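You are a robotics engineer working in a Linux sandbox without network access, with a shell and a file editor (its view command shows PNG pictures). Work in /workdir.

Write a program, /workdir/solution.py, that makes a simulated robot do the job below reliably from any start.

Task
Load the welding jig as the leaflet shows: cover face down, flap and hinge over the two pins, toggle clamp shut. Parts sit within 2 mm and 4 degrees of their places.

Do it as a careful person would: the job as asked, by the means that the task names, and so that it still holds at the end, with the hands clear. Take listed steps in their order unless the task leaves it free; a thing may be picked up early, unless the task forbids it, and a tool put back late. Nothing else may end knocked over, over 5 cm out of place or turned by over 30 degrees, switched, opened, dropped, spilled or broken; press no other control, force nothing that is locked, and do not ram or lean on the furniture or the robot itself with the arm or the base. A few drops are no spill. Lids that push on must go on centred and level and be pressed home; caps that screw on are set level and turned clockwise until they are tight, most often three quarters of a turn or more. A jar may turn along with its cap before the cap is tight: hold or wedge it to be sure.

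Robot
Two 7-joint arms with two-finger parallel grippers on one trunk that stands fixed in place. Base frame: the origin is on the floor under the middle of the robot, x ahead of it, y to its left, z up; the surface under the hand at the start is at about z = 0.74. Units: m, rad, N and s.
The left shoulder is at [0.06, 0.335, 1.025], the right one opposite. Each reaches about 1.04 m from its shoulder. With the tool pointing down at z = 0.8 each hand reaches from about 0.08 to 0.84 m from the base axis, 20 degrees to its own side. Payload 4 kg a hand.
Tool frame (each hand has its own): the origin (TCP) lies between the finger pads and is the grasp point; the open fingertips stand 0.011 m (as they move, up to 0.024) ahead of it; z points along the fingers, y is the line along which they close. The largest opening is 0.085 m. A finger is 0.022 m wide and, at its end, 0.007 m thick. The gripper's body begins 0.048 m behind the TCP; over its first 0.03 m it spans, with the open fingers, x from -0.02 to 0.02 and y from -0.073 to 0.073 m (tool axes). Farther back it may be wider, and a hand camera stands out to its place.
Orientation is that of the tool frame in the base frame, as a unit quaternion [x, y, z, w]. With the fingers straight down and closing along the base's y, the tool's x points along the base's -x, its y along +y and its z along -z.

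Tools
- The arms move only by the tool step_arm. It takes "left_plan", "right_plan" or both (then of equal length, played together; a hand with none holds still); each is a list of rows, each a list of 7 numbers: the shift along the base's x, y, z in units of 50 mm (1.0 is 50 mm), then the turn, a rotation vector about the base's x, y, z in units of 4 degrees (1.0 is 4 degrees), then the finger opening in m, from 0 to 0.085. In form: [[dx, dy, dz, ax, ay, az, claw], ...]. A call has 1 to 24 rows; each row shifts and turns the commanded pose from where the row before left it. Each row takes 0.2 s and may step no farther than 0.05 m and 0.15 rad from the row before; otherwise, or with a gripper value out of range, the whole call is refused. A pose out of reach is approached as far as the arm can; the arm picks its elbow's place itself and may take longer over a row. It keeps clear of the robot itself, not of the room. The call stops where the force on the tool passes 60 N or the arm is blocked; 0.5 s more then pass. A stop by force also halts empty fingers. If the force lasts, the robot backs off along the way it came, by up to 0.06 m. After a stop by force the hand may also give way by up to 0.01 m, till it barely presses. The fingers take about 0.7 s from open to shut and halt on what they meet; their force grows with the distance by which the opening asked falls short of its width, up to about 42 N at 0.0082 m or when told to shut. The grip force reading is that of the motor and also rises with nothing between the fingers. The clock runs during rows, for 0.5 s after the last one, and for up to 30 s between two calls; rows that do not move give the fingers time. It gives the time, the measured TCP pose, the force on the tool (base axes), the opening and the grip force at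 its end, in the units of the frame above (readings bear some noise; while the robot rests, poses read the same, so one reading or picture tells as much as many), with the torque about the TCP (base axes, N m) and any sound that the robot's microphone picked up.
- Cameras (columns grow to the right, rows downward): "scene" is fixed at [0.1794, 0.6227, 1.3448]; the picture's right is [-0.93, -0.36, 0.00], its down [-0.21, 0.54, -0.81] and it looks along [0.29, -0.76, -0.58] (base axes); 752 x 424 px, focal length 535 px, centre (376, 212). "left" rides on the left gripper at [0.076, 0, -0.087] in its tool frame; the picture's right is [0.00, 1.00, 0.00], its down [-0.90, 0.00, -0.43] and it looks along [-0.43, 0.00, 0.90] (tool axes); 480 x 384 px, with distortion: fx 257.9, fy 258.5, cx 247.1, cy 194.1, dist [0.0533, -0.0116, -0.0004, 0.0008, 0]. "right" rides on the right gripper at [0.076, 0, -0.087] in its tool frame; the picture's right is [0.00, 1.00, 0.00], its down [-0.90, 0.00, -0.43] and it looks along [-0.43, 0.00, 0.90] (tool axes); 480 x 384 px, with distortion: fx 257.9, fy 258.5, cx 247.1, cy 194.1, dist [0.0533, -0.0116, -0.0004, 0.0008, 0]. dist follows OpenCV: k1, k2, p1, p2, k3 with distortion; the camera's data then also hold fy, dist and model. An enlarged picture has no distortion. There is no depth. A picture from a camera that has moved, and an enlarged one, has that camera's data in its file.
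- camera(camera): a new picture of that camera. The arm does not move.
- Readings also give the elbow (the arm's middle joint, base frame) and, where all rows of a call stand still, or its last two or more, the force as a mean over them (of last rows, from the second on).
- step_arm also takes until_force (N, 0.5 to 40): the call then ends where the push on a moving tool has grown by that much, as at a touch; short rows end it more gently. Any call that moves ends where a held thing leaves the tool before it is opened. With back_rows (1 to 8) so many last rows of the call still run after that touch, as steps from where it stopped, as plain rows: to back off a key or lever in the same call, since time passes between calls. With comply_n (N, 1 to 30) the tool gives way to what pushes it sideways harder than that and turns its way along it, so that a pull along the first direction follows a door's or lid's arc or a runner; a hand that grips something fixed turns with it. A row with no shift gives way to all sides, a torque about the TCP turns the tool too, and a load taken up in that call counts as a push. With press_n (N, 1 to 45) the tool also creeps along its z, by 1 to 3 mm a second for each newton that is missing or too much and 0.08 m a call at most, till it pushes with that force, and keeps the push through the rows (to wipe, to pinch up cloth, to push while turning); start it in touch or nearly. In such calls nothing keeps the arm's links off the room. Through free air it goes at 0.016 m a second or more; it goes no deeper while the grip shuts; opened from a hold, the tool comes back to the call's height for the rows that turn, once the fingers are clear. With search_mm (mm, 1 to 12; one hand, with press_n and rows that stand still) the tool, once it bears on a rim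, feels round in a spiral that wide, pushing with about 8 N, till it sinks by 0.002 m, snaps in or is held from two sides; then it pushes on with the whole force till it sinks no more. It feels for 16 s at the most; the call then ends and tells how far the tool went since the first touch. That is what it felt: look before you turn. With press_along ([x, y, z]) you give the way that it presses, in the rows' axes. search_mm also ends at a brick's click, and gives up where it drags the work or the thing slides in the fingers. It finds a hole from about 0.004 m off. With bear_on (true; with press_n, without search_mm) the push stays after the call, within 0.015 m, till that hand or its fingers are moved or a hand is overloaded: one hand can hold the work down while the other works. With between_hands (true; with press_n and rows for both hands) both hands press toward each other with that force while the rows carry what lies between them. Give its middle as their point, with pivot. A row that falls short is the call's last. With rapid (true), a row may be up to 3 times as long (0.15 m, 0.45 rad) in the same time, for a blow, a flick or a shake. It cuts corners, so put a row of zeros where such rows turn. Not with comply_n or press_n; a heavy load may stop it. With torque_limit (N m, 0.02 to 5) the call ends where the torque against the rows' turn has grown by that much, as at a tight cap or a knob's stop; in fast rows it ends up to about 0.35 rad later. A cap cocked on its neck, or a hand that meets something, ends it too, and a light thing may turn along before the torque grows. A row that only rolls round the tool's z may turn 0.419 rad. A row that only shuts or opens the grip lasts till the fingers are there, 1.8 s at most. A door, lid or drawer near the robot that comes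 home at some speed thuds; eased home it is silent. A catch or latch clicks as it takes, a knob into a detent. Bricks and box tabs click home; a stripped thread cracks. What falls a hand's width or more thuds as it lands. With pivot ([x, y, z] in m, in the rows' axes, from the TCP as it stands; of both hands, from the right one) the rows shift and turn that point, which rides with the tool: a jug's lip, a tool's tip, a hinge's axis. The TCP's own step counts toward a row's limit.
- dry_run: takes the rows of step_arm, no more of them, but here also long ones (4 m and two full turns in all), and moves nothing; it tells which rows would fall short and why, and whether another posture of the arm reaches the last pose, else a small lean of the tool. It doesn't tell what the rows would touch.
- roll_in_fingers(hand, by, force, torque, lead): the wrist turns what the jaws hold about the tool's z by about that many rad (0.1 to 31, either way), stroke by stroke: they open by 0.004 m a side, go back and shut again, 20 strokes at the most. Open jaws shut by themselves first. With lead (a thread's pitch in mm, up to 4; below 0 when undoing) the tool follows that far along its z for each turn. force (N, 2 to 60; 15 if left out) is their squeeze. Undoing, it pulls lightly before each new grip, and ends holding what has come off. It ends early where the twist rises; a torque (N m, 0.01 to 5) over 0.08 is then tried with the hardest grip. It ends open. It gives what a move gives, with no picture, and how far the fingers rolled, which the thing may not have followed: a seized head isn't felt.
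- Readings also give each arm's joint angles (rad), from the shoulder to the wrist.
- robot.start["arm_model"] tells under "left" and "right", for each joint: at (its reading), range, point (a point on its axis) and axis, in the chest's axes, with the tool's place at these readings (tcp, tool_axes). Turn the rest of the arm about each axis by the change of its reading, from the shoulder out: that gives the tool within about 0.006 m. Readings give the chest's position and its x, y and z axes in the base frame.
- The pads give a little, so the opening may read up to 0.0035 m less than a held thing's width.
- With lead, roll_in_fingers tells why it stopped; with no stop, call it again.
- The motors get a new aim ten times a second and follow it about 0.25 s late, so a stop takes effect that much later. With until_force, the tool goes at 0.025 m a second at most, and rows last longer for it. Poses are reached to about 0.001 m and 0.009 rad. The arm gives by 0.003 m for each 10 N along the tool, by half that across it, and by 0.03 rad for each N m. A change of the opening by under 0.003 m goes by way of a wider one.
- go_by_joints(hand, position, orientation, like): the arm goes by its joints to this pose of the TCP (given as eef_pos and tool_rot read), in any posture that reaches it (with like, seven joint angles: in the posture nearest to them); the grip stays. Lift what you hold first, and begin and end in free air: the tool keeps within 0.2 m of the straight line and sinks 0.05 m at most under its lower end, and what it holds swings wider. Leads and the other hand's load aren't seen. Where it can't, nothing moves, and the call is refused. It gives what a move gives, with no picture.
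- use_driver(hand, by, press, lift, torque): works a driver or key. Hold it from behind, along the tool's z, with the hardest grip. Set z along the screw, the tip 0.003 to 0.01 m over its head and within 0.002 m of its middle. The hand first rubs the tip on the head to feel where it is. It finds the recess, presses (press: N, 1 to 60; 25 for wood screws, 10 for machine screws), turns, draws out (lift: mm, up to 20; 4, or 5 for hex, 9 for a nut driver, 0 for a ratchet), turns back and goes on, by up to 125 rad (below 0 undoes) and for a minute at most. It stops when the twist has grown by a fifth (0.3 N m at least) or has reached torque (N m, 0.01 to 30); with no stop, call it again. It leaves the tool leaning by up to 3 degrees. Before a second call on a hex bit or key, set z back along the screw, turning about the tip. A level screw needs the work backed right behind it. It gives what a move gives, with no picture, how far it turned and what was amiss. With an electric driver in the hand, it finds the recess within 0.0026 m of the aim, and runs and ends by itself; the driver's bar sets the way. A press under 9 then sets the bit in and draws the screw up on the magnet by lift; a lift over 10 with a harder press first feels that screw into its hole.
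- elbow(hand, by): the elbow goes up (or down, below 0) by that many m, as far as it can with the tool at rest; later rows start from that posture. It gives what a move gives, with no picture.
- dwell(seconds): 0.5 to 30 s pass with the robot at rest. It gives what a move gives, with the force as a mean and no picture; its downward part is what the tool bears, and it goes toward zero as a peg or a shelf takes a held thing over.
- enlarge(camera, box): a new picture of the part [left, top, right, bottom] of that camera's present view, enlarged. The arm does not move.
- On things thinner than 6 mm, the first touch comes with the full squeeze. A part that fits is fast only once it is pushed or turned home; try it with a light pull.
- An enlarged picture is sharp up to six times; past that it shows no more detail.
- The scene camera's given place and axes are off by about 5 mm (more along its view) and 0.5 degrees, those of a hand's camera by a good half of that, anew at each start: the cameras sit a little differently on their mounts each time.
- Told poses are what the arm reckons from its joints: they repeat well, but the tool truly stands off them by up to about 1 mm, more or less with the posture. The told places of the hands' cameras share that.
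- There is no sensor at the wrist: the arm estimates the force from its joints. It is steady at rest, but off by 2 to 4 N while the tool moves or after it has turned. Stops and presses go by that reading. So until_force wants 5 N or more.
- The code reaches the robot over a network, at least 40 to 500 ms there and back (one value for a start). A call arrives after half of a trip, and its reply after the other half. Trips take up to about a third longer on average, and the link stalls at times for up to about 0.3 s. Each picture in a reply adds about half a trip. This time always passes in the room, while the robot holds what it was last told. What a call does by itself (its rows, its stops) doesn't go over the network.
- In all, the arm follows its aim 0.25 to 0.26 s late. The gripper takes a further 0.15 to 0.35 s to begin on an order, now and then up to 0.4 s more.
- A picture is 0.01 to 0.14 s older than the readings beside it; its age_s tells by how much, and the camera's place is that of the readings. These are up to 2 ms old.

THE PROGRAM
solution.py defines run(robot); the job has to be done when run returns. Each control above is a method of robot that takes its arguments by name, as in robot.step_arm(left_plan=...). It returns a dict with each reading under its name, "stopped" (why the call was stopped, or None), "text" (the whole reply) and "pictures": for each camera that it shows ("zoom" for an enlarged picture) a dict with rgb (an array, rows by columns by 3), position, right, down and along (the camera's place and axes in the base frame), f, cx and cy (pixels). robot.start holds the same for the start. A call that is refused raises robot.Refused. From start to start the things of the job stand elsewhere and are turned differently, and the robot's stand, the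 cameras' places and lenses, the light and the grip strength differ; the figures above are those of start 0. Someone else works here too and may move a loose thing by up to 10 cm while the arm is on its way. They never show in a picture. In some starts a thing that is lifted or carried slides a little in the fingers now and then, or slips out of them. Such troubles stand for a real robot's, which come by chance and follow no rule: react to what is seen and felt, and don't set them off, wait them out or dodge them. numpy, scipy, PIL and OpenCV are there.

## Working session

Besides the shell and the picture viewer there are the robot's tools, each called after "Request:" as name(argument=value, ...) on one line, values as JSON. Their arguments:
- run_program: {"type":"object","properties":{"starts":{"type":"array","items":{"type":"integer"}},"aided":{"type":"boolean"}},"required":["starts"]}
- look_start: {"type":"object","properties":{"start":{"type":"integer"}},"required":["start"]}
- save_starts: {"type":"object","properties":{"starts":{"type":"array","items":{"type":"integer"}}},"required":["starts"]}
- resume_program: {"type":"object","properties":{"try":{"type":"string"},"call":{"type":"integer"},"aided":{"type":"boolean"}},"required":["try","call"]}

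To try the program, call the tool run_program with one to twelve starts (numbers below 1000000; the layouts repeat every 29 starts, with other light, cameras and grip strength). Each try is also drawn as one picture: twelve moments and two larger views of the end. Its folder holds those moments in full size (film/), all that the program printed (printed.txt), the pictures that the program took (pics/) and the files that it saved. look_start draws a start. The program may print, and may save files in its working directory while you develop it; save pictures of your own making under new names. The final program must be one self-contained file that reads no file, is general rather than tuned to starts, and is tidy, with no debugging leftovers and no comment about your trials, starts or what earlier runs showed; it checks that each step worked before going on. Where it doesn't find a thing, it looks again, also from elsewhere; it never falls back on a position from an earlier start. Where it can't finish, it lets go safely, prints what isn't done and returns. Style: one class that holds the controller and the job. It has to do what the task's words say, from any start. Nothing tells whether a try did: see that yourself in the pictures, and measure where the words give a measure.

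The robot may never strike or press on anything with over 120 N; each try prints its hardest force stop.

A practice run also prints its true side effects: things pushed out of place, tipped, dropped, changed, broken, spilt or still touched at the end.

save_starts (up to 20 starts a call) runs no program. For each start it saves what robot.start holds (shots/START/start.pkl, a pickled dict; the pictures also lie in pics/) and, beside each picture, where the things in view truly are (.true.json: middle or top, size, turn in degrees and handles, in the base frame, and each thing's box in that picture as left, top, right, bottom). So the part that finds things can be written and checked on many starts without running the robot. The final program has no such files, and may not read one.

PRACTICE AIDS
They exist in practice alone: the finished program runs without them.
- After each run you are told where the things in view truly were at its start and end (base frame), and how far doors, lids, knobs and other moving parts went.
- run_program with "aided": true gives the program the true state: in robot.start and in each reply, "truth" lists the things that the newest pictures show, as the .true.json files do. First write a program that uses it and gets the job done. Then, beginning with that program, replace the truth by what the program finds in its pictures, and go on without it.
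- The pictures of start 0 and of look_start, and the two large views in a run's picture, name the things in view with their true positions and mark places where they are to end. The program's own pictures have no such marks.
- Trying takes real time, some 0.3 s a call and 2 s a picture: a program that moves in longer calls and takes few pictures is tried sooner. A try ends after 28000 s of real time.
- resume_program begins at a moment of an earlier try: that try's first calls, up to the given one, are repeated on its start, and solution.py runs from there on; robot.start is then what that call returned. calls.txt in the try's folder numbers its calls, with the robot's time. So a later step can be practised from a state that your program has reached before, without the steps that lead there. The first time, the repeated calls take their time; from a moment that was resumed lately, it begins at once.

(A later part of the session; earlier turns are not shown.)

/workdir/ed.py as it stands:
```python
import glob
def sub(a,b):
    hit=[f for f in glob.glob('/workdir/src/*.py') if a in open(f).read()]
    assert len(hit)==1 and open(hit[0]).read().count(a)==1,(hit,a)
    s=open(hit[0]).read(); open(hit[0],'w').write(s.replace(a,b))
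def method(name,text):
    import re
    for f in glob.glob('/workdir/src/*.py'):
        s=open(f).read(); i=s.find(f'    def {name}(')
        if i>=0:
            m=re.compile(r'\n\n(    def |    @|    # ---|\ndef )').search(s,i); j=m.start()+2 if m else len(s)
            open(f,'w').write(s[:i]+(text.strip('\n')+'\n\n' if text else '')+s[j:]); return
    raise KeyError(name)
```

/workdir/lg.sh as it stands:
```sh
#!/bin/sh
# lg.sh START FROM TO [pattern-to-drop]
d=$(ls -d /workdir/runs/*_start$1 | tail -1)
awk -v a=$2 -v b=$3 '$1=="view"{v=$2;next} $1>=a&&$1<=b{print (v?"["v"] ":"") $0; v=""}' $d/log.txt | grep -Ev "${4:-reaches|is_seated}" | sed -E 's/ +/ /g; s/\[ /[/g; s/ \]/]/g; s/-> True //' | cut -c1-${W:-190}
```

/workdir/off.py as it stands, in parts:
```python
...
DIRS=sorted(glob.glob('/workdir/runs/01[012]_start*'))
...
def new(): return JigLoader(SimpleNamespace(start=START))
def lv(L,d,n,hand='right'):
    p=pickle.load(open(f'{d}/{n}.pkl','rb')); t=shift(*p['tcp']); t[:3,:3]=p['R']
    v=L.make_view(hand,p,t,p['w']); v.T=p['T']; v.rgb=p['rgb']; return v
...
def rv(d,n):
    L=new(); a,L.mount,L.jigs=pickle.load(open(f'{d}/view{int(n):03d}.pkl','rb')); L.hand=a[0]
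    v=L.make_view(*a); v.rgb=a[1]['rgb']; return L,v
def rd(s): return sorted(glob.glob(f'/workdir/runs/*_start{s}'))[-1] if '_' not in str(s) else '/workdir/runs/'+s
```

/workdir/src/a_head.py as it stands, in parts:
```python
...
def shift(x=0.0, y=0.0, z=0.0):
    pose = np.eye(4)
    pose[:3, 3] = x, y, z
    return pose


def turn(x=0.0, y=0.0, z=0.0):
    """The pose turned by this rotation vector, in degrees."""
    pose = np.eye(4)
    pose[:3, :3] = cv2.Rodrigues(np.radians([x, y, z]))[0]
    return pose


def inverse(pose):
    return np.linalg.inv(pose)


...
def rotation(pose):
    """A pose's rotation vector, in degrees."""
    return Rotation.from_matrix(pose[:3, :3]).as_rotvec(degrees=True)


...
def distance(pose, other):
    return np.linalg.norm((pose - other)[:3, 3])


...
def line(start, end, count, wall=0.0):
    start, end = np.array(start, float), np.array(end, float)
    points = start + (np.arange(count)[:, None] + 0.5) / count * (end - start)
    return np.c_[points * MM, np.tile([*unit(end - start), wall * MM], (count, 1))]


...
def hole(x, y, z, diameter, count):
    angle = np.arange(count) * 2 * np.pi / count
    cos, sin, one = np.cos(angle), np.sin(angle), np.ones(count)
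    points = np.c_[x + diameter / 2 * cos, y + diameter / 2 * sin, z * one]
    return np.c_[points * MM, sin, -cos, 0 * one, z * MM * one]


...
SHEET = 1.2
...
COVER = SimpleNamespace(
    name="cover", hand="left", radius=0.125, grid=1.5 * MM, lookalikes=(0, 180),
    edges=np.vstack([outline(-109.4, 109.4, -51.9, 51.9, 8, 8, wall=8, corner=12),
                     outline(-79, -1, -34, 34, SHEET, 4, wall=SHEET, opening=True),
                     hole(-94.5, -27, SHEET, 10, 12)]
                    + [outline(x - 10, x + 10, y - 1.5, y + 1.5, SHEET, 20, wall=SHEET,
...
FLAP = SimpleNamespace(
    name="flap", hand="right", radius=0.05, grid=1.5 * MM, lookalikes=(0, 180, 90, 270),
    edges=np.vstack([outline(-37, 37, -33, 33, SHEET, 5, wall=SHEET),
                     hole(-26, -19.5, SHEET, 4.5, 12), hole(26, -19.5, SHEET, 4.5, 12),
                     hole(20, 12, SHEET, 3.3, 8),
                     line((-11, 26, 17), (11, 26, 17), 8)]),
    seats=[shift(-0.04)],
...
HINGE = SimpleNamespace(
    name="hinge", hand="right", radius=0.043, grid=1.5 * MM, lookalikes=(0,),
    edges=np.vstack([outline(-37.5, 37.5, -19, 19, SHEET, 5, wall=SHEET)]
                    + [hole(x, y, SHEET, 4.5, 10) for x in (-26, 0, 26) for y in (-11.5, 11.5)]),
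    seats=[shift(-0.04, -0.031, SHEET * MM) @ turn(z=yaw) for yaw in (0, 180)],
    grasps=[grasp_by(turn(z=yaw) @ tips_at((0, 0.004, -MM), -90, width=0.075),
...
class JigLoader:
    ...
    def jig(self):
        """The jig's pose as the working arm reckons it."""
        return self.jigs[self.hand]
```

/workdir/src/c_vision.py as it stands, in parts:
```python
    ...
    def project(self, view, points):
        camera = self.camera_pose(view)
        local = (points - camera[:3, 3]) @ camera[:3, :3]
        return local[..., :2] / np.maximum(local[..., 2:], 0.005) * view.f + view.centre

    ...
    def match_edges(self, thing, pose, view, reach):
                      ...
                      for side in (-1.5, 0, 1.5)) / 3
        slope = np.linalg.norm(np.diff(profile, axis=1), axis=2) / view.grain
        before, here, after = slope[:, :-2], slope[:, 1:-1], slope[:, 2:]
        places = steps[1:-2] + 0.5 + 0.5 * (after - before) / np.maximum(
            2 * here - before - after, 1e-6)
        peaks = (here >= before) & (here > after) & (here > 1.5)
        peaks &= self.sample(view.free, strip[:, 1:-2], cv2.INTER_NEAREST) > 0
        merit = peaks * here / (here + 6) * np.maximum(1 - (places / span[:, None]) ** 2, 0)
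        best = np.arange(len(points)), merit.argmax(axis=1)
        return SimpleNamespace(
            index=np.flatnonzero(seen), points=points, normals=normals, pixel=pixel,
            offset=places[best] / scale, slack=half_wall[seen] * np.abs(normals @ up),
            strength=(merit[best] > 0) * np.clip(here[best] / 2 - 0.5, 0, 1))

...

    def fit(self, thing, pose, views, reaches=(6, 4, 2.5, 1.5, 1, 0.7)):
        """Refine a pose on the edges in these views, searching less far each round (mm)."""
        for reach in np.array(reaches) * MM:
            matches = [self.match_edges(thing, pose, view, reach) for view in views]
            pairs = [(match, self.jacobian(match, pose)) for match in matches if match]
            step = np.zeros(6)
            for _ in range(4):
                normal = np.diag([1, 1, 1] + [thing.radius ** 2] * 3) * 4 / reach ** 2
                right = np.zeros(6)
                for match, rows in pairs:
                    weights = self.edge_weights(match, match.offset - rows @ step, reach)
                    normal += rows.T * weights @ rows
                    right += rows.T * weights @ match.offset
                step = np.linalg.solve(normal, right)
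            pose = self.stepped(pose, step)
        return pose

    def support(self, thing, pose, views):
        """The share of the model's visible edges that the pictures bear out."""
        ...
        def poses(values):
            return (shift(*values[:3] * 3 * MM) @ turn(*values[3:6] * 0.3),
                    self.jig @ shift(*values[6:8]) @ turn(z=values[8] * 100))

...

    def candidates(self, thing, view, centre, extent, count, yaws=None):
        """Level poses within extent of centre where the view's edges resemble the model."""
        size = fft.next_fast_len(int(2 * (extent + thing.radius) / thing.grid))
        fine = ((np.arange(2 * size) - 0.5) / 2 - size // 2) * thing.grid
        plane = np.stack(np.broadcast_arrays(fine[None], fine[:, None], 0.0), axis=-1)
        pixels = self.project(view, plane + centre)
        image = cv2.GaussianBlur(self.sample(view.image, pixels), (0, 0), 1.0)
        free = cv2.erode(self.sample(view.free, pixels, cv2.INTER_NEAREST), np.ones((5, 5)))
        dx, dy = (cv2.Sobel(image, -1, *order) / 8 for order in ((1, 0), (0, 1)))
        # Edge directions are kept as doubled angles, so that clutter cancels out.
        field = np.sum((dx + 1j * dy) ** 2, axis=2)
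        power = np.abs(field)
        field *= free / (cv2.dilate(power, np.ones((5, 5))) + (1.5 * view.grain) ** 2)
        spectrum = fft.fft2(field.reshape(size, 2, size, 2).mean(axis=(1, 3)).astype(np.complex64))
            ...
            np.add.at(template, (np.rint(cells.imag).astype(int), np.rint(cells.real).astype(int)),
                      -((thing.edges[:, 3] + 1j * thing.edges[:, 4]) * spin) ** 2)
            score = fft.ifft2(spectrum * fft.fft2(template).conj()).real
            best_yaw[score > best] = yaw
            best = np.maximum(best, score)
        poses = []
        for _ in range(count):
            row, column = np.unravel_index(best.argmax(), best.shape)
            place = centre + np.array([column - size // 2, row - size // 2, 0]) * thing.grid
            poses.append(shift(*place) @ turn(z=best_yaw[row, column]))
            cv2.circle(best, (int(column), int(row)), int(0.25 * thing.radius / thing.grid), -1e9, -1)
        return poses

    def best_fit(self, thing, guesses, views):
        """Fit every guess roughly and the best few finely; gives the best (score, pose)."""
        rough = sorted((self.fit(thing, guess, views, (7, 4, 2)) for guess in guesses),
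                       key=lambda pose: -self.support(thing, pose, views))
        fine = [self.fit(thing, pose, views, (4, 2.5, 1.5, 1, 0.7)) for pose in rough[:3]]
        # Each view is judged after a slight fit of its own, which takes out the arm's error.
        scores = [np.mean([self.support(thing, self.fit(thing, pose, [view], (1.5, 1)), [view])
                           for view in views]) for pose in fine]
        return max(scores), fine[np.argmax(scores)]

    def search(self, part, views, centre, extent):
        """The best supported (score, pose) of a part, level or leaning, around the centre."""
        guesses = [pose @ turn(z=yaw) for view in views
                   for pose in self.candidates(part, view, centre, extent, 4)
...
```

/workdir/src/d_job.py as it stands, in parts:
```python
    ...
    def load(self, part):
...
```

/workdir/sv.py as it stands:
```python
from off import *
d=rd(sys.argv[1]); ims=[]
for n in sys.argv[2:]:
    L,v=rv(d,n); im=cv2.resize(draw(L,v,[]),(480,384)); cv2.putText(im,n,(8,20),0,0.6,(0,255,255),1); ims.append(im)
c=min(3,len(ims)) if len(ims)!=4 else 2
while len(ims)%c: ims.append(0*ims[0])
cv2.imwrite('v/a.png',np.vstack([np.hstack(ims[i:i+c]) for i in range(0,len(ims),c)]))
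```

```bash
cd /workdir && ./lg.sh 6 106 300 'move|best' | cut -c1-120; ./lg.sh 2 176 330 'sense|reaches|route|inspect' | grep -E -A1 'STOP|==|choose|pick| 2[0-9]\.[0-9]*\] h' | grep -v '^--' | sed 's/best_fit//' | head -44; grep -n 'view' runs/015_start6/log.txt | sed -n '20,30p' | tr '\n' ' '
```

```text
106 inspect flap [381.5 -10.7 749.6] 0.13 -> (0.3982, J<[45.8 85.3 -2.1] h-1.8 [-8.6 -7.7]>)
113 inspect flap [541.5 -10.5 749.6] 0.13 -> (0.6298, J<[97.8 -87.6 -3.6] h-179.6 [2.4 3.4]>)
119 inspect flap [579.3 -98.1 751.9] 0.025 -> (0.5453, J<[98.6 -89.7 -3.8] h-1.3 [4.5 -1.6]>)
126 inspect flap [381.6 -180.7 749.6] 0.13 -> (0.8229, J<[-59.5 -177.4 -2.] h174.4 [23. 0.1]>)
132 inspect flap [422.1 -188.1 753.6] 0.025 -> (0.4498, J<[-27.1 -247.1 3.1] h-94.6 [2.8 12.6]>)
138 inspect flap [541.6 -180.5 749.6] 0.13 -> (0.547, J<[49.1 -238.1 -1.5] h179.3 [-2.9 -1.6]>)
144 inspect flap [530.8 -248.6 754.1] 0.025 -> (0.6227, J<[50.2 -196.9 1.6] h-0.0 [1.6 0.2]>)
150 inspect flap [381.8 -310.7 749.6] 0.13 -> (0.5143, J<[48.2 -235. -1.] h179.3 [14.5 0.6]>)
157 inspect flap [529.9 -245.5 754.6] 0.025 -> (0.5396, J<[13.4 -299.8 -0.5] h0.3 [-12.4 12.]>)
163 inspect flap [541.8 -310.5 749.6] 0.13 -> (0.556, J<[164.9 -423.5 -5.] h88.6 [2.4 1.1]>)
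169 inspect flap [646.8 -433.9 750.6] 0.025 -> (0.5082, J<[148. -395.5 -0.6] h0.3 [1.6 -6.8]>)
180 inspect flap [381.3 159.3 749.6] 0.13 -> (0.5952, J<[-40.1 174.8 -7.8] h179.6 [-3.6 3.9]>)
186 inspect flap [441.4 165.2 748.] 0.025 -> (0.5629, J<[-58.3 177.6 -13.5] h-90.0 [-1.2 -5.7]>)
192 inspect flap [541.3 159.5 749.6] 0.13 -> (0.6135, J<[-45.4 174.1 -4.9] h-0.2 [1.1 -0.8]>)
199 inspect flap [436.1 164.5 750.8] 0.025 -> (0.6034, J<[-37.1 174.2 -0.1] h-0.3 [-1.9 -7.1]>)
205 inspect flap [381.2 289.3 749.6] 0.13 -> (0.6256, J<[-39.7 174.4 -8.1] h-179.3 [-3. 2.6]>)
212 inspect flap [441.8 164.9 747.6] 0.025 -> (0.5762, J<[-36.9 174. -1.7] h0.2 [0.7 -9.4]>)
218 inspect flap [541.2 289.5 749.6] 0.13 -> (0.7185, J<[-36.8 176.2 9.9] h178.9 [0.9 -5.8]>)
224 inspect flap [444.7 166.7 765.6] 0.025 -> (0.6413, J<[-37.5 174.7 7.] h0.8 [-0.8 3.2]>)
 180 move Jv<[-33.5 25.8 27.2] h179.8 [0.5 -10.1]> err [-0. 0.3 1.] [0.1 -0.1 0.3] F[0.7, -1.1, 3.7] w0.0013 
[37] 180  flap -> (0.8436, J<[-38.7 1.2 2.1] h0.5 [1.4 -0.9]>)
 191 move Jv<[-33.8 25.8 27.2] h179.9 [0.6 -10.]> err [0.6 0.2 1.2] [0. -0.2 -0.2] F[0.3, 0.8, 1.4] w0.0013 
[42] 191  flap -> (0.9271, J<[-39.4 0.4 0.6] h-0.3 [0.6 -0.]>)
196 == locate flap
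 197 move Jv<[17.4 10.1 160.] h-170.1 [-0. -5.]> err [0.5 -0.4 -0.3] [-0. 0.3 0.3] F[-1.5, 1.3, -1.0] w0.0853 
201 == transfer flap J<[-39.7 -0.1 1.7] h-0.1 [-0.2 2.7]>
201 choose_grasp flap J<[-39.7 -0.1 1.7] h-0.1 [-0.2 2.7]> (<[-40. 0. 0.] h-0.0 [0. 0.]>) -> (v<[0. 26. 28.2] h180.0 [0. -0.]>, J<[-40. 0. 0.] h-0.0 [0. 0.]>)
 206 move Jv<[-33.6 26.4 160.] h179.9 [0.2 -2.7]> Jv<[-33.6 26.4 129.6] h179.9 [0.2 -2.7]> err [-0.5 0.2 -0.4] [0. 0.2 0.] F[-1.0, 1.6, -0.7] w0.0095 
 214 move Jv<[-38.3 26. 29.8] h179.9 [0.2 -2.7]> err [-0.5 -0.1 -0.4] [0.2 -0.2 0.] F[1.5, -0.4, -0.2] w0.0095 
 216 move F[1.0, -0.4, 0.2] w0.0013 
216 pick flap J<[-39.7 -0.1 1.7] h-0.1 [-0.2 2.7]> -> True
 217 move Jv<[-38.9 25.9 53.3] h179.9 [-0. -2.5]> err [0.5 -0.3 -0.1] [0. -0. 0.] F[-0.1, 0.5, -1.9] w0.0013 
[46] 217  flap -> (0.9719, J<[-39.1 -0. 24.1] h0.0 [0.4 -0.1]>)
 219 move Jv<[-39.2 25.8 54.] h179.9 [0.4 -2.6]> err [-0.2 -0. 0.2] [-0.3 0. 0.1] F[1.3, 0.5, -1.1] w0.0013 
[47] 219  flap -> (0.9591, J<[-40.1 -0.1 25.9] h0.2 [0.2 -0.1]>)
219 == lower flap J<[-40. 0. 0.] h-0.0 [0. 0.]>
 221 move Jv<[-39.1 26. 42.2] h179.8 [0.9 -2.7]> err [-0.2 -0.7 -0.3] [0.2 -0.1 0.2] F[0.5, 0.1, -0.5] w0.0013 
 228 move Jv<[-39.3 25.6 28.3] h179.9 [0.6 -2.5]> err [0. 0.2 1.3] [0.1 0.1 0.] F[-0.8, 4.2, 2.5] w0.0013 
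[52] 228  flap -> (0.8101, J<[-38.7 1.1 3.1] h0.3 [1. -1.9]>)
 239 move Jv<[-39.1 25.6 28.3] h180.0 [0.6 -2.4]> err [0. 0.3 1.] [-0. 0.1 -0.1] F[-1.5, -0.5, 3.7] w0.0013 
[57] 239  flap -> (0.8255, J<[-38.6 0.9 3.] h0.3 [0.8 -1.8]>)
 248 move Jv<[-39.6 26.9 26.4] h179.7 [1.4 -3.1]> -> False err [0.9 -0. 3.6] [0.5 0. -0.3] F[-1.6, -1.5, 1.1] w0.0013 STOP row 9: the force on the tool changed by as much as 
[61] 248  flap -> (0.9072, J<[-39.3 1.4 2.5] h-0.0 [-0.7 -1.]>)
 255 move Jv<[-39.3 24.7 28.4] h179.9 [0.5 -2.4]> err [-0.1 1.4 0.9] [-0.2 0.1 0.1] F[1.2, 2.4, 2.6] w0.0013 
[64] 255  flap -> (0.8431, J<[-38.9 1.1 2.9] h0.6 [0.2 -1.7]>)
 263 move Jv<[-37.9 25.9 28.3] h180.0 [0.4 -2.9]> err [-0.5 0.1 1.] [0.1 -0.2 -0.1] F[-0.3, -1.4, 3.2] w0.0013 
[67] 263  flap -> (0.8248, J<[-38.2 1.3 2.6] h0.2 [0.6 -1.8]>)
 275 move Jv<[-40.4 25.9 27.] h179.7 [0.8 -3.4]> err [0.8 0.5 2.5] [0. -0.5 0.4] F[1.0, 0.6, 4.1] w0.0013 
[72] 275  flap -> (0.8679, J<[-39.4 1.2 2.6] h0.7 [-0. -1.3]>)
276 == set_down 
 278 move Jv<[-40.7 25.3 8.3] h180.0 [0.9 -3.2]> -> False err [0.8 0.7 21.2] [0.2 -0.5 0.1] F[0.5, 1.0, 2.3] w0.0013 STOP row 7: the force on the tool changed by as much as 
 281 move F[1.0, 1.2, 1.5] w0.01 
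284 == locate flap
 285 move Jv<[16.4 10.3 160.] h-170.1 [-0. -5.]> err [-0.1 -0.8 -0.7] [-0. 0.3 0.3] F[0.8, -0.3, 0.0] w0.0853 
289 == locate hinge
 293 move Jv<[49.9 -221. 160.] h-90.1 [-0. 20.]> err [-0.4 -0.6 -0.2] [-0. -0.1 -0.] F[-0.4, -0.1, 2.4] w0.0853 
297 == transfer hinge J<[49.4 -204.8 0.] h-0.0 [-0.1 -0.2]>
297 choose_grasp hinge J<[49.4 -204.8 0.] h-0.0 [-0.1 -0.2]> (<[-40. -31. 1.2] h-0.0 [0. 0.]>, <[-40. -31. 1.2] h180.0 [0. 0.]>) -> (v<[-0. 4. 13.8] h-90.0 [-0. -0.]>, J<[-40. -31. 1.2] h-0.
 301 move Jv<[49.1 -200.5 160.] h-90.0 [0.2 -0.1]> Jv<[49.1 -200.5 113.8] h-90.0 [0.2 -0.1]> err [-0.2 -0.4 0.3] [0.2 0.2 0.1] F[0.4, -0.6, 2.4] w0.0853 
310 pick hinge J<[49.4 -204.8 0.] h-0.0 [-0.1 -0.2]> -> True
 312 move Jv<[49.7 -201.1 37.9] h-90.0 [0.6 -0.]> err [-0.9 0.5 -0.5] [-0.1 0.1 -0.] F[-0.9, 1.4, -0.7] w0.0752 
[78] 312  hinge -> (0.9636, J<[48.1 -204. 24.5] h-0.3 [-0.4 2.]>)
 318 move Jv<[60. -20. 37.9] h-89.7 [2.6 0.3]> Jv<[-39.7 -27.7 37.9] h-89.7 [2.6 0.3]> err [1.1 -0.3 -0.7] [-0.1 0.2 -0.1] F[-1.6, 0.7, -0.7] w0.0752 
71:   view 20 73:   view 21 78:   view 22 80:   view 23 85:   view 24 87:   view 25 92:   view 26 94:   view 27 99:   view 28 101:   view 29 106:   view 30 
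```

```bash
cd /workdir && python sv.py 6 28 29 && cp v/a.png v/b.png && python sv.py 2 43 44 52 61 && python -c "
import cv2,numpy as np
cv2.imwrite('v/a.png',np.vstack([cv2.imread('v/b.png'),cv2.imread('v/a.png')]))"; ./lg.sh 2 124 130 'move|best'; ./lg.sh 2 284 290 'move|best'
```

```text
124 == locate cover
129 inspect cover [430. -10.9 756.] 0.025 -> (0.8328, J<[-0.7 0.4 0.3] h-0.2 [1.3 0.3]>)
129 == locate flap
284 == locate flap
289 inspect flap [390. -10.4 757.5] 0.025 -> (0.8753, J<[-40.4 -0. 0.4] h-0.1 [1.8 0.3]>)
289 == locate hinge
```

View /workdir/v/a.png

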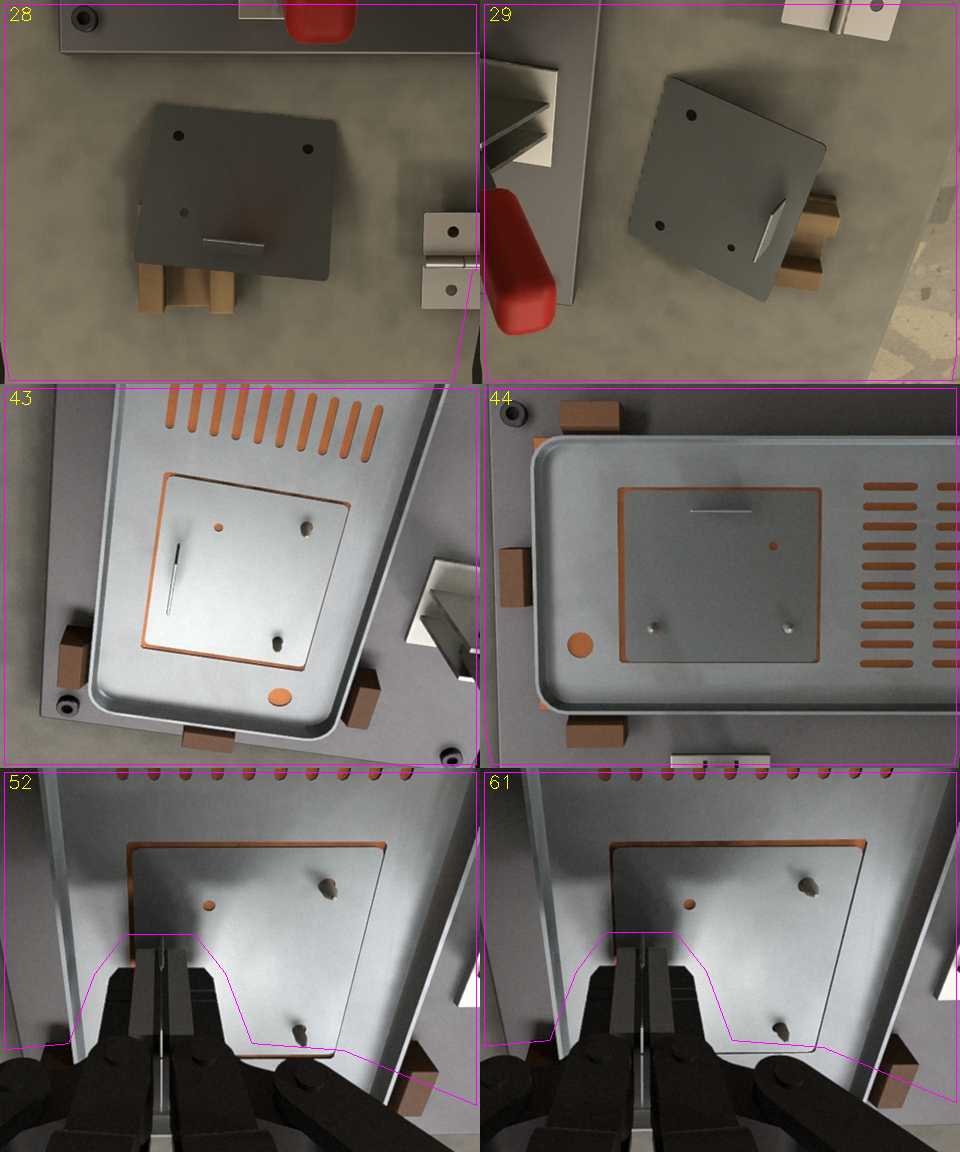

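```bash
cd /workdir && python - <<'E'
from ed import *
sub('''        best = np.arange(len(points)), merit.argmax(axis=1)
''','''        # The parts are plain, so an edge beyond another, seen from the material, counts for less.
        inner = np.maximum.accumulate((here * (merit > 0))[:, :0:-1], axis=1)[:, ::-1]
        merit[:, :-1] /= 1 + np.minimum(inner / np.maximum(here[:, :-1], 1), 1)
        best = np.arange(len(points)), merit.argmax(axis=1)
''')
sub("def candidates(self, thing, view, centre, extent, count, yaws=None):","def candidates(self, thing, view, centre, extent, count, tilt=turn(), yaws=None):")
sub('"""Level poses within extent of centre where','"""Poses of this tilt near the centre where')
sub('''        plane = np.stack(np.broadcast_arrays(fine[None], fine[:, None], 0.0), axis=-1)
        pixels = self.project(view, plane + centre)''','''        ray = centre - view.camera[:3, 3]
        axes = tilt[:3, :2].T - np.outer(tilt[2, :2], ray / ray[2])
        pixels = self.project(view, centre + np.dstack(np.meshgrid(fine, fine)) @ axes)''')
sub('''            place = centre + np.array([column - size // 2, row - size // 2, 0]) * thing.grid
            poses.append(shift(*place) @ turn(z=best_yaw[row, column]))''','''            place = centre + (np.array([column, row]) - size // 2) * thing.grid @ axes
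            poses.append(shift(*place) @ tilt @ turn(z=best_yaw[row, column]))''')
method('search','''
    def search(self, part, views, guess, extent):
        """The best supported (score, pose) of a part, level or leaning, around a guess."""
        leaning = [turn(20 * np.cos(way), 20 * np.sin(way)) for way in np.arange(8) * np.pi / 4]
        pose = guess
        for tilts in [turn()], leaning:
            guesses = [self.fit(part, found, [view], (5, 3)) for view, tilt in product(views, tilts)
                       for found in self.candidates(part, view, guess[:3, 3], extent, 3, tilt)]
            for others in guesses, []:
                turned = [each @ turn(z=yaw) for each in [pose] + others for yaw in part.lookalikes]
                score, pose = self.best_fit(part, turned, views)
            if score > 0.75:
                break
        return score, pose
''')
method('best_fit','''
    def best_fit(self, thing, guesses, views):
        """The best (score, pose) from these guesses, of which the first may be nearly right."""
        rough = sorted((self.fit(thing, guess, views, (7, 4, 2)) for guess in guesses),
                       key=lambda pose: -self.support(thing, pose, views))
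        fine = [self.fit(thing, pose, views, (4, 2.5, 1.5, 1, 0.7)) for pose in rough[:3]]
        fine.append(self.fit(thing, guesses[0], views, (1.5, 1.5, 1, 0.7)))
        # Each view is judged after a slight fit of its own, which takes out the arm's error.
        scores = [np.mean([self.support(thing, self.fit(thing, pose, [view], (1.5, 1)), [view])
                           for view in views]) for pose in fine]
        best = np.argmax(np.add(scores, [self.support(thing, pose, views) for pose in fine]))
        return scores[best], fine[best]
''')
sub("def fit(self, thing, pose, views, reaches=(6, 4, 2.5, 1.5, 1, 0.7)):","def fit(self, thing, pose, views, reaches):")
sub("hole(-26, -19.5, SHEET, 4.5, 12), hole(26, -19.5, SHEET, 4.5, 12),\n                     hole(20, 12, SHEET, 3.3, 8),\n                     line((-11, 26, 17), (11, 26, 17), 8)","hole(-26, -19.5, SHEET, 4.5, 14), hole(26, -19.5, SHEET, 4.5, 14),\n                     hole(20, 12, SHEET, 3.3, 14),\n                     line((-11, 26, 17), (11, 26, 17), 10)")
E
cat > t10.py <<'E'
from off import *
def one(d):
    L=new(); jig,L.mount=pickle.load(open(d+'/cal.pk','rb')); L.jigs={'right':jig}; out=[d[-7:]]; P=pickle.load(open(d+'/parts.pk','rb'))
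    F=[lv(L,d,'C%d'%i) for i in range(3)]
    for th,h in ((FLAP,'right'),(HINGE,'right'),(COVER,'left')):
        V=[lv(L,d,th.name+str(i),h) for i in range(2)]; T=P[th.name]
        for W,g,e in ((V,shift(T[0,3]+.01,T[1,3]-.01,0.75),0.025),(F,jig@shift(-0.06,0,-0.006),0.26)):
            t0=time.time(); s,p=L.search(th,W,g,e); a=np.linalg.norm(rotation(inverse(T)@p))
            if th is HINGE: a=min(a,180-a)
            bad=distance(p,T)>0.004 or a>5
            out.append(f"{th.name[0]} {s:.2f}{'!!' if bad else '  '}{time.time()-t0:3.0f}s")
    return ' | '.join(out)
for r in Pool(2).imap(one,DIRS): print(r)
d=rd(2)
for ns in ((43,44),(52,),(57,),(61,),(37,)):
    V=[rv(d,n)[1] for n in ns]; L=rv(d,ns[0])[0]
    for g in (L.jig@FLAP.seats[0],L.jig@FLAP.seats[0]@shift(0.003,0.002,0.002)):
        s,p=L.best_fit(FLAP,[g],V); e=inverse(L.jig)@p; print(ns,round(s,2),e[:3,3]*1000,rotation(e))
d=rd(6); V=[rv(d,n)[1] for n in (28,29)]; L=rv(d,28)[0]; print(L.search(FLAP,V,shift(.422,-.188,.7536),0.025)[0])
E
python t10.py
```

```text
start22 | f 0.95    0s | f 0.80    1s | h 0.97    0s | h 0.94    1s | c 0.87    1s | c 0.56   34s
start25 | f 0.92    0s | f 0.92    1s | h 0.98    0s | h 0.93    1s | c 0.86    1s | c 0.60   36s
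start30 | f 0.94    0s | f 0.64!! 12s | h 0.99    0s | h 0.96    1s | c 0.87    1s | c 0.60   31s
_start0 | f 0.98    0s | f 0.87    1s | h 0.97    0s | h 0.95    1s | c 0.72    4s | c 0.58   31s
start10 | f 0.94    0s | f 0.93    1s | h 0.98    0s | h 0.96    1s | c 0.89    0s | c 0.59   32s
start11 | f 0.89    1s | f 0.78    2s | h 0.98    0s | h 0.95    1s | c 0.90    1s | c 0.61   30s
start12 | f 0.87    0s | f 0.87    1s | h 0.99    0s | h 0.96    1s | c 0.60!!  3s | c 0.59   29s
_start2 | f 0.87    0s | f 0.82    1s | h 0.98    0s | h 0.95    1s | c 0.89    1s | c 0.59   29s
_start3 | f 0.98    0s | f 0.91    1s | h 0.98    0s | h 0.95    1s | c 0.90    0s | c 0.61   30s
_start4 | f 0.92    0s | f 0.89    2s | h 0.98    0s | h 0.95    1s | c 0.89    1s | c 0.60   31s
_start5 | f 0.89    0s | f 0.85   10s | h 0.98    0s | h 0.95    1s | c 0.89    1s | c 0.59   32s
_start6 | f 0.91    0s | f 0.61!! 11s | h 0.99    0s | h 0.94    1s | c 0.75!!  4s | c 0.60   31s
_start7 | f 0.92    0s | f 0.82    1s | h 0.98    0s | h 0.94    1s | c 0.87    0s | c 0.60   30s
_start8 | f 0.97    0s | f 0.95    1s | h 0.99    0s | h 0.95    1s | c 0.89    0s | c 0.59   30s
_start9 | f 0.90    0s | f 0.86    1s | h 0.97    0s | h 0.95    1s | c 0.88    0s | c 0.58   30s
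start13 | f 0.96    0s | f 0.78    1s | h 0.96    0s | h 0.92    1s | c 0.89    0s | c 0.57   30s
start14 | f 0.97    0s | f 0.91    1s | h 0.99    0s | h 0.95    1s | c 0.88    0s | c 0.60   29s
start15 | f 0.98    0s | f 0.92    1s | h 0.98    0s | h 0.94    1s | c 0.90    0s | c 0.61   29s
start16 | f 0.95    0s | f 0.87    1s | h 0.98    0s | h 0.95    1s | c 0.90    0s | c 0.59   29s
start17 | f 0.98    0s | f 0.92    1s | h 0.99    0s | h 0.94    1s | c 0.90    0s | c 0.60   30s
start18 | f 0.97    0s | f 0.91    1s | h 0.99    0s | h 0.94    1s | c 0.88    0s | c 0.61   32s
start20 | f 0.97    0s | f 0.90    1s | h 0.98    0s | h 0.95    1s | c 0.90    0s | c 0.59   29s
start21 | f 0.95    0s | f 0.88    1s | h 0.98    0s | h 0.93    1s | c 0.80    0s | c 0.61   30s
start23 | f 0.93    0s | f 0.83   10s | h 0.98    0s | h 0.95    1s | c 0.77    0s | c 0.61   29s
start24 | f 0.90    0s | f 0.72   12s | h 0.99    0s | h 0.94    1s | c 0.90    0s | c 0.60   32s
start26 | f 0.90    0s | f 0.86    1s | h 0.97    0s | h 0.94    1s | c 0.90    0s | c 0.58   32s
start27 | f 0.94    0s | f 0.88   11s | h 0.97    0s | h 0.95    1s | c 0.90    0s | c 0.58   40s
(43, 44) 0.91 [-39.87  -0.03  -0.02] [ 0.41  0.05 -0.21]
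(43, 44) 0.91 [-39.87  -0.02  -0.04] [ 0.18  0.03 -0.21]
(52,) 0.92 [-40.11   0.13   0.6 ] [ 0.83  0.03 -0.1 ]
(52,) 0.92 [-40.11   0.13   0.6 ] [ 0.84  0.03 -0.1 ]
(57,) 0.93 [-39.88  -0.     0.67] [ 0.8   0.   -0.09]
(57,) 0.92 [-39.88  -0.01   0.67] [ 0.8  0.  -0.1]
(61,) 0.94 [-40.28   0.92   1.02] [ 0.05  0.46 -0.43]
(61,) 0.94 [-40.28   0.92   1.01] [ 0.04  0.45 -0.43]
(37,) 0.94 [-39.71   0.51   0.59] [ 0.58 -0.06  0.07]
(37,) 0.94 [-39.71   0.51   0.59] [ 0.58 -0.05  0.06]
0.8944590573506985
```

```bash
cd /workdir && cat build.sh && cat src/a_head.py
```

```text
#!/bin/sh
cd /workdir; cat src/*.py > solution.py; [ "$1" = final ] || cat dev.py >> solution.py; python -c "import solution"
"""Load the welding jig: cover face down, flap and hinge over the pins, toggle clamp shut.

Everything is found by fitting edge models to the hand cameras' pictures. Poses are 4 x 4
matrices in the base frame. The jig's frame lies in the middle of its copper bed, with x
along the bed away from the pins and the clamp on the -y side. A part's frame lies in the
middle of its underside and has the jig's axes when the part is seated.
"""
from itertools import pairwise, permutations, product
from types import SimpleNamespace

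import cv2
import numpy as np
from scipy import fft
from scipy.optimize import least_squares
from scipy.spatial.transform import Rotation

MM = 0.001


def shift(x=0.0, y=0.0, z=0.0):
    pose = np.eye(4)
    pose[:3, 3] = x, y, z
    return pose


def turn(x=0.0, y=0.0, z=0.0):
    """The pose turned by this rotation vector, in degrees."""
    pose = np.eye(4)
    pose[:3, :3] = cv2.Rodrigues(np.radians([x, y, z]))[0]
    return pose


def inverse(pose):
    return np.linalg.inv(pose)


def apply(pose, points):
    return np.asarray(points) @ pose[:3, :3].T + pose[:3, 3]


def rotation(pose):
    """A pose's rotation vector, in degrees."""
    return Rotation.from_matrix(pose[:3, :3]).as_rotvec(degrees=True)


def heading(pose):
    """How far a pose's y axis is turned about the vertical, in degrees."""
    return np.degrees(np.arctan2(-pose[0, 1], pose[1, 1]))


def distance(pose, other):
    return np.linalg.norm((pose - other)[:3, 3])


def lean(pose):
    """How far a pose's z axis is from the vertical, in degrees."""
    return np.degrees(np.arccos(min(abs(pose[2, 2]), 1)))


def unit(vectors):
    return vectors / np.maximum(np.linalg.norm(vectors, axis=-1, keepdims=True), 1e-12)


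# An edge model has a row for each sample: its point, its tangent and the height of the wall
# under it. The material lies to the left of the tangent. Sizes are given in mm.

def line(start, end, count, wall=0.0):
    start, end = np.array(start, float), np.array(end, float)
    points = start + (np.arange(count)[:, None] + 0.5) / count * (end - start)
    return np.c_[points * MM, np.tile([*unit(end - start), wall * MM], (count, 1))]


def outline(x0, x1, y0, y1, z, spacing, wall=0.0, corner=2.0, opening=False):
    corners = np.array([(x0, y0, z), (x1, y0, z), (x1, y1, z), (x0, y1, z)], float)
    if opening:
        corners = corners[::-1]
    sides = []
    for start, end in zip(corners, np.roll(corners, -1, axis=0)):
        trim = corner * unit(end - start)
        count = round((np.linalg.norm(end - start) - 2 * corner) / spacing)
        sides.append(line(start + trim, end - trim, max(count, 1), wall))
    return np.vstack(sides)


def hole(x, y, z, diameter, count):
    angle = np.arange(count) * 2 * np.pi / count
    cos, sin, one = np.cos(angle), np.sin(angle), np.ones(count)
    points = np.c_[x + diameter / 2 * cos, y + diameter / 2 * sin, z * one]
    return np.c_[points * MM, sin, -cos, 0 * one, z * MM * one]


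def fingertip(width):
    """How far the fingertips stand ahead of the TCP at this opening."""
    return np.sqrt(0.0575 ** 2 - (width / 2 - 0.0055) ** 2) - 0.033


def tool_pose(position, yaw, tilt=0.0):
    """Fingers down, the camera on the -x side at yaw 0; a tilt swings the camera upward."""
    return shift(*position) @ turn(z=yaw) @ turn(y=180 + tilt)


def tips_at(position, yaw, tilt=0.0, width=0.0):
    return tool_pose(position, yaw, tilt) @ shift(z=-fingertip(width))


def grasp_by(pose, width, opening, leeway):
    """A way to hold a part: the tool's pose in the part's frame, the part's width between the
    fingers, their opening to come and go with, and how far short of that pose they may stop."""
    return SimpleNamespace(pose=pose, width=width, opening=opening, leeway=leeway)


def on_lever(angle, out, above=0.0):
    """A point in the jig's frame, given from the clamp's pivot in axes turned by angle."""
    return apply(shift(-0.04, -0.088, 0.028) @ turn(x=angle), (0, out, above))


SIDE = {"left": 1, "right": -1}
CAMERA = shift(0.076, 0, -0.087) @ turn(y=-25.5) @ turn(z=90)
WIDE_OPEN = 0.085
TABLE_Z = 0.74
BED_HEIGHT = 16 * MM
SHEET = 1.2
TRIES = 10

# Heights over the bed: the TCP passes over the open clamp, a load over the stops and pins.
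TRAVEL_HEIGHT = 0.16
CARRY_HEIGHT = 0.025

# The clamp arm's angle when open, and the handle's angle to the arm.
CLAMP_OPEN = 95
HANDLE = 22.8

# Balls (centre, radius) around the open clamp; the last, large one stands for the leaflet.
OBSTACLES = np.array(
    [(*on_lever(-90, out), 0.018) for out in (0, 0.02)]
    + [(*on_lever(CLAMP_OPEN, out), 0.009) for out in np.linspace(0.02, 0.064, 5)]
    + [(*on_lever(CLAMP_OPEN + HANDLE, out), 0.01) for out in np.linspace(0.03, 0.082, 6)]
    + [(*on_lever(CLAMP_OPEN, 0.059, -0.012), 0.011), (1.82, 0, -1.11, 2)])

# Shares of a model's edges that make a sighting worth a closer look, and certain.
LIKELY = 0.5
CERTAIN = 0.7

JIG = SimpleNamespace(
    name="jig", radius=0.17, grid=2.5 * MM,
    edges=np.vstack([outline(-111, 111, -53, 53, 0, 5, wall=5),
                     outline(60.8, 103.2, -122.2, -69.8, -5, 5)]))

# A part also has its usual hand, the turns at which it looks alike, its seats in the jig's
# frame and its grasps: the cover's rim, the flap's tab, the hinge's ends or its knuckle.
COVER = SimpleNamespace(
    name="cover", hand="left", radius=0.125, grid=1.5 * MM, lookalikes=(0, 180),
    edges=np.vstack([outline(-109.4, 109.4, -51.9, 51.9, 8, 8, wall=8, corner=12),
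                     outline(-79, -1, -34, 34, SHEET, 4, wall=SHEET, opening=True),
                     hole(-94.5, -27, SHEET, 10, 12)]
                    + [outline(x - 10, x + 10, y - 1.5, y + 1.5, SHEET, 20, wall=SHEET,
                               corner=1.4, opening=True)
                       for x in (25.3, 53.4, 81.5) for y in np.linspace(-34.2, 34.2, 10)]),
    seats=[shift()],
    grasps=[grasp_by(tips_at((0, 0.0515, 0.002), yaw), SHEET * MM, 0.014, 0.003)
            for yaw in (0, 180)])
FLAP = SimpleNamespace(
    name="flap", hand="right", radius=0.05, grid=1.5 * MM, lookalikes=(0, 180, 90, 270),
    edges=np.vstack([outline(-37, 37, -33, 33, SHEET, 5, wall=SHEET),
                     hole(-26, -19.5, SHEET, 4.5, 14), hole(26, -19.5, SHEET, 4.5, 14),
                     hole(20, 12, SHEET, 3.3, 14),
                     line((-11, 26, 17), (11, 26, 17), 10)]),
    seats=[shift(-0.04)],
    grasps=[grasp_by(tips_at((0, 0.026, 0.004 + abs(tilt) * 1e-4), yaw, tilt),
                     SHEET * MM, 0.01, 0.008)
            for yaw in (0, 180) for tilt in range(-40, 41, 10)])
HINGE = SimpleNamespace(
    name="hinge", hand="right", radius=0.043, grid=1.5 * MM, lookalikes=(0,),
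    edges=np.vstack([outline(-37.5, 37.5, -19, 19, SHEET, 5, wall=SHEET)]
                    + [hole(x, y, SHEET, 4.5, 10) for x in (-26, 0, 26) for y in (-11.5, 11.5)]),
    seats=[shift(-0.04, -0.031, SHEET * MM) @ turn(z=yaw) for yaw in (0, 180)],
    grasps=[grasp_by(turn(z=yaw) @ tips_at((0, 0.004, -MM), -90, width=0.075),
                     0.075, WIDE_OPEN, 0.004) for yaw in (0, 180)]
    + [grasp_by(tips_at((0, 0, SHEET * MM), yaw), 0.005, 0.014, 0.003) for yaw in (0, 180)])
PARTS = COVER, FLAP, HINGE

# A free patch of the jig's base plate, where a small part can wait or be taken afresh.
LAY_BY = [shift(0.06, -0.1, -0.005) @ turn(z=yaw) for yaw in (0, 180)]


class JigLoader:
    """Works with one hand at a time, while the other waits at the side."""

    def __init__(self, robot):
        self.robot = robot
        self.state = robot.start
        self.hand = "right"
        self.claw = WIDE_OPEN
        self.mount = {hand: np.eye(4) for hand in SIDE}
        self.jigs = {}
        self.last_seen = {}
        self.missed = []
        self.grasp = None
        self.grip = None
        self.done = []

    @property
    def jig(self):
        """The jig's pose as the working arm reckons it."""
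        return self.jigs[self.hand]
```

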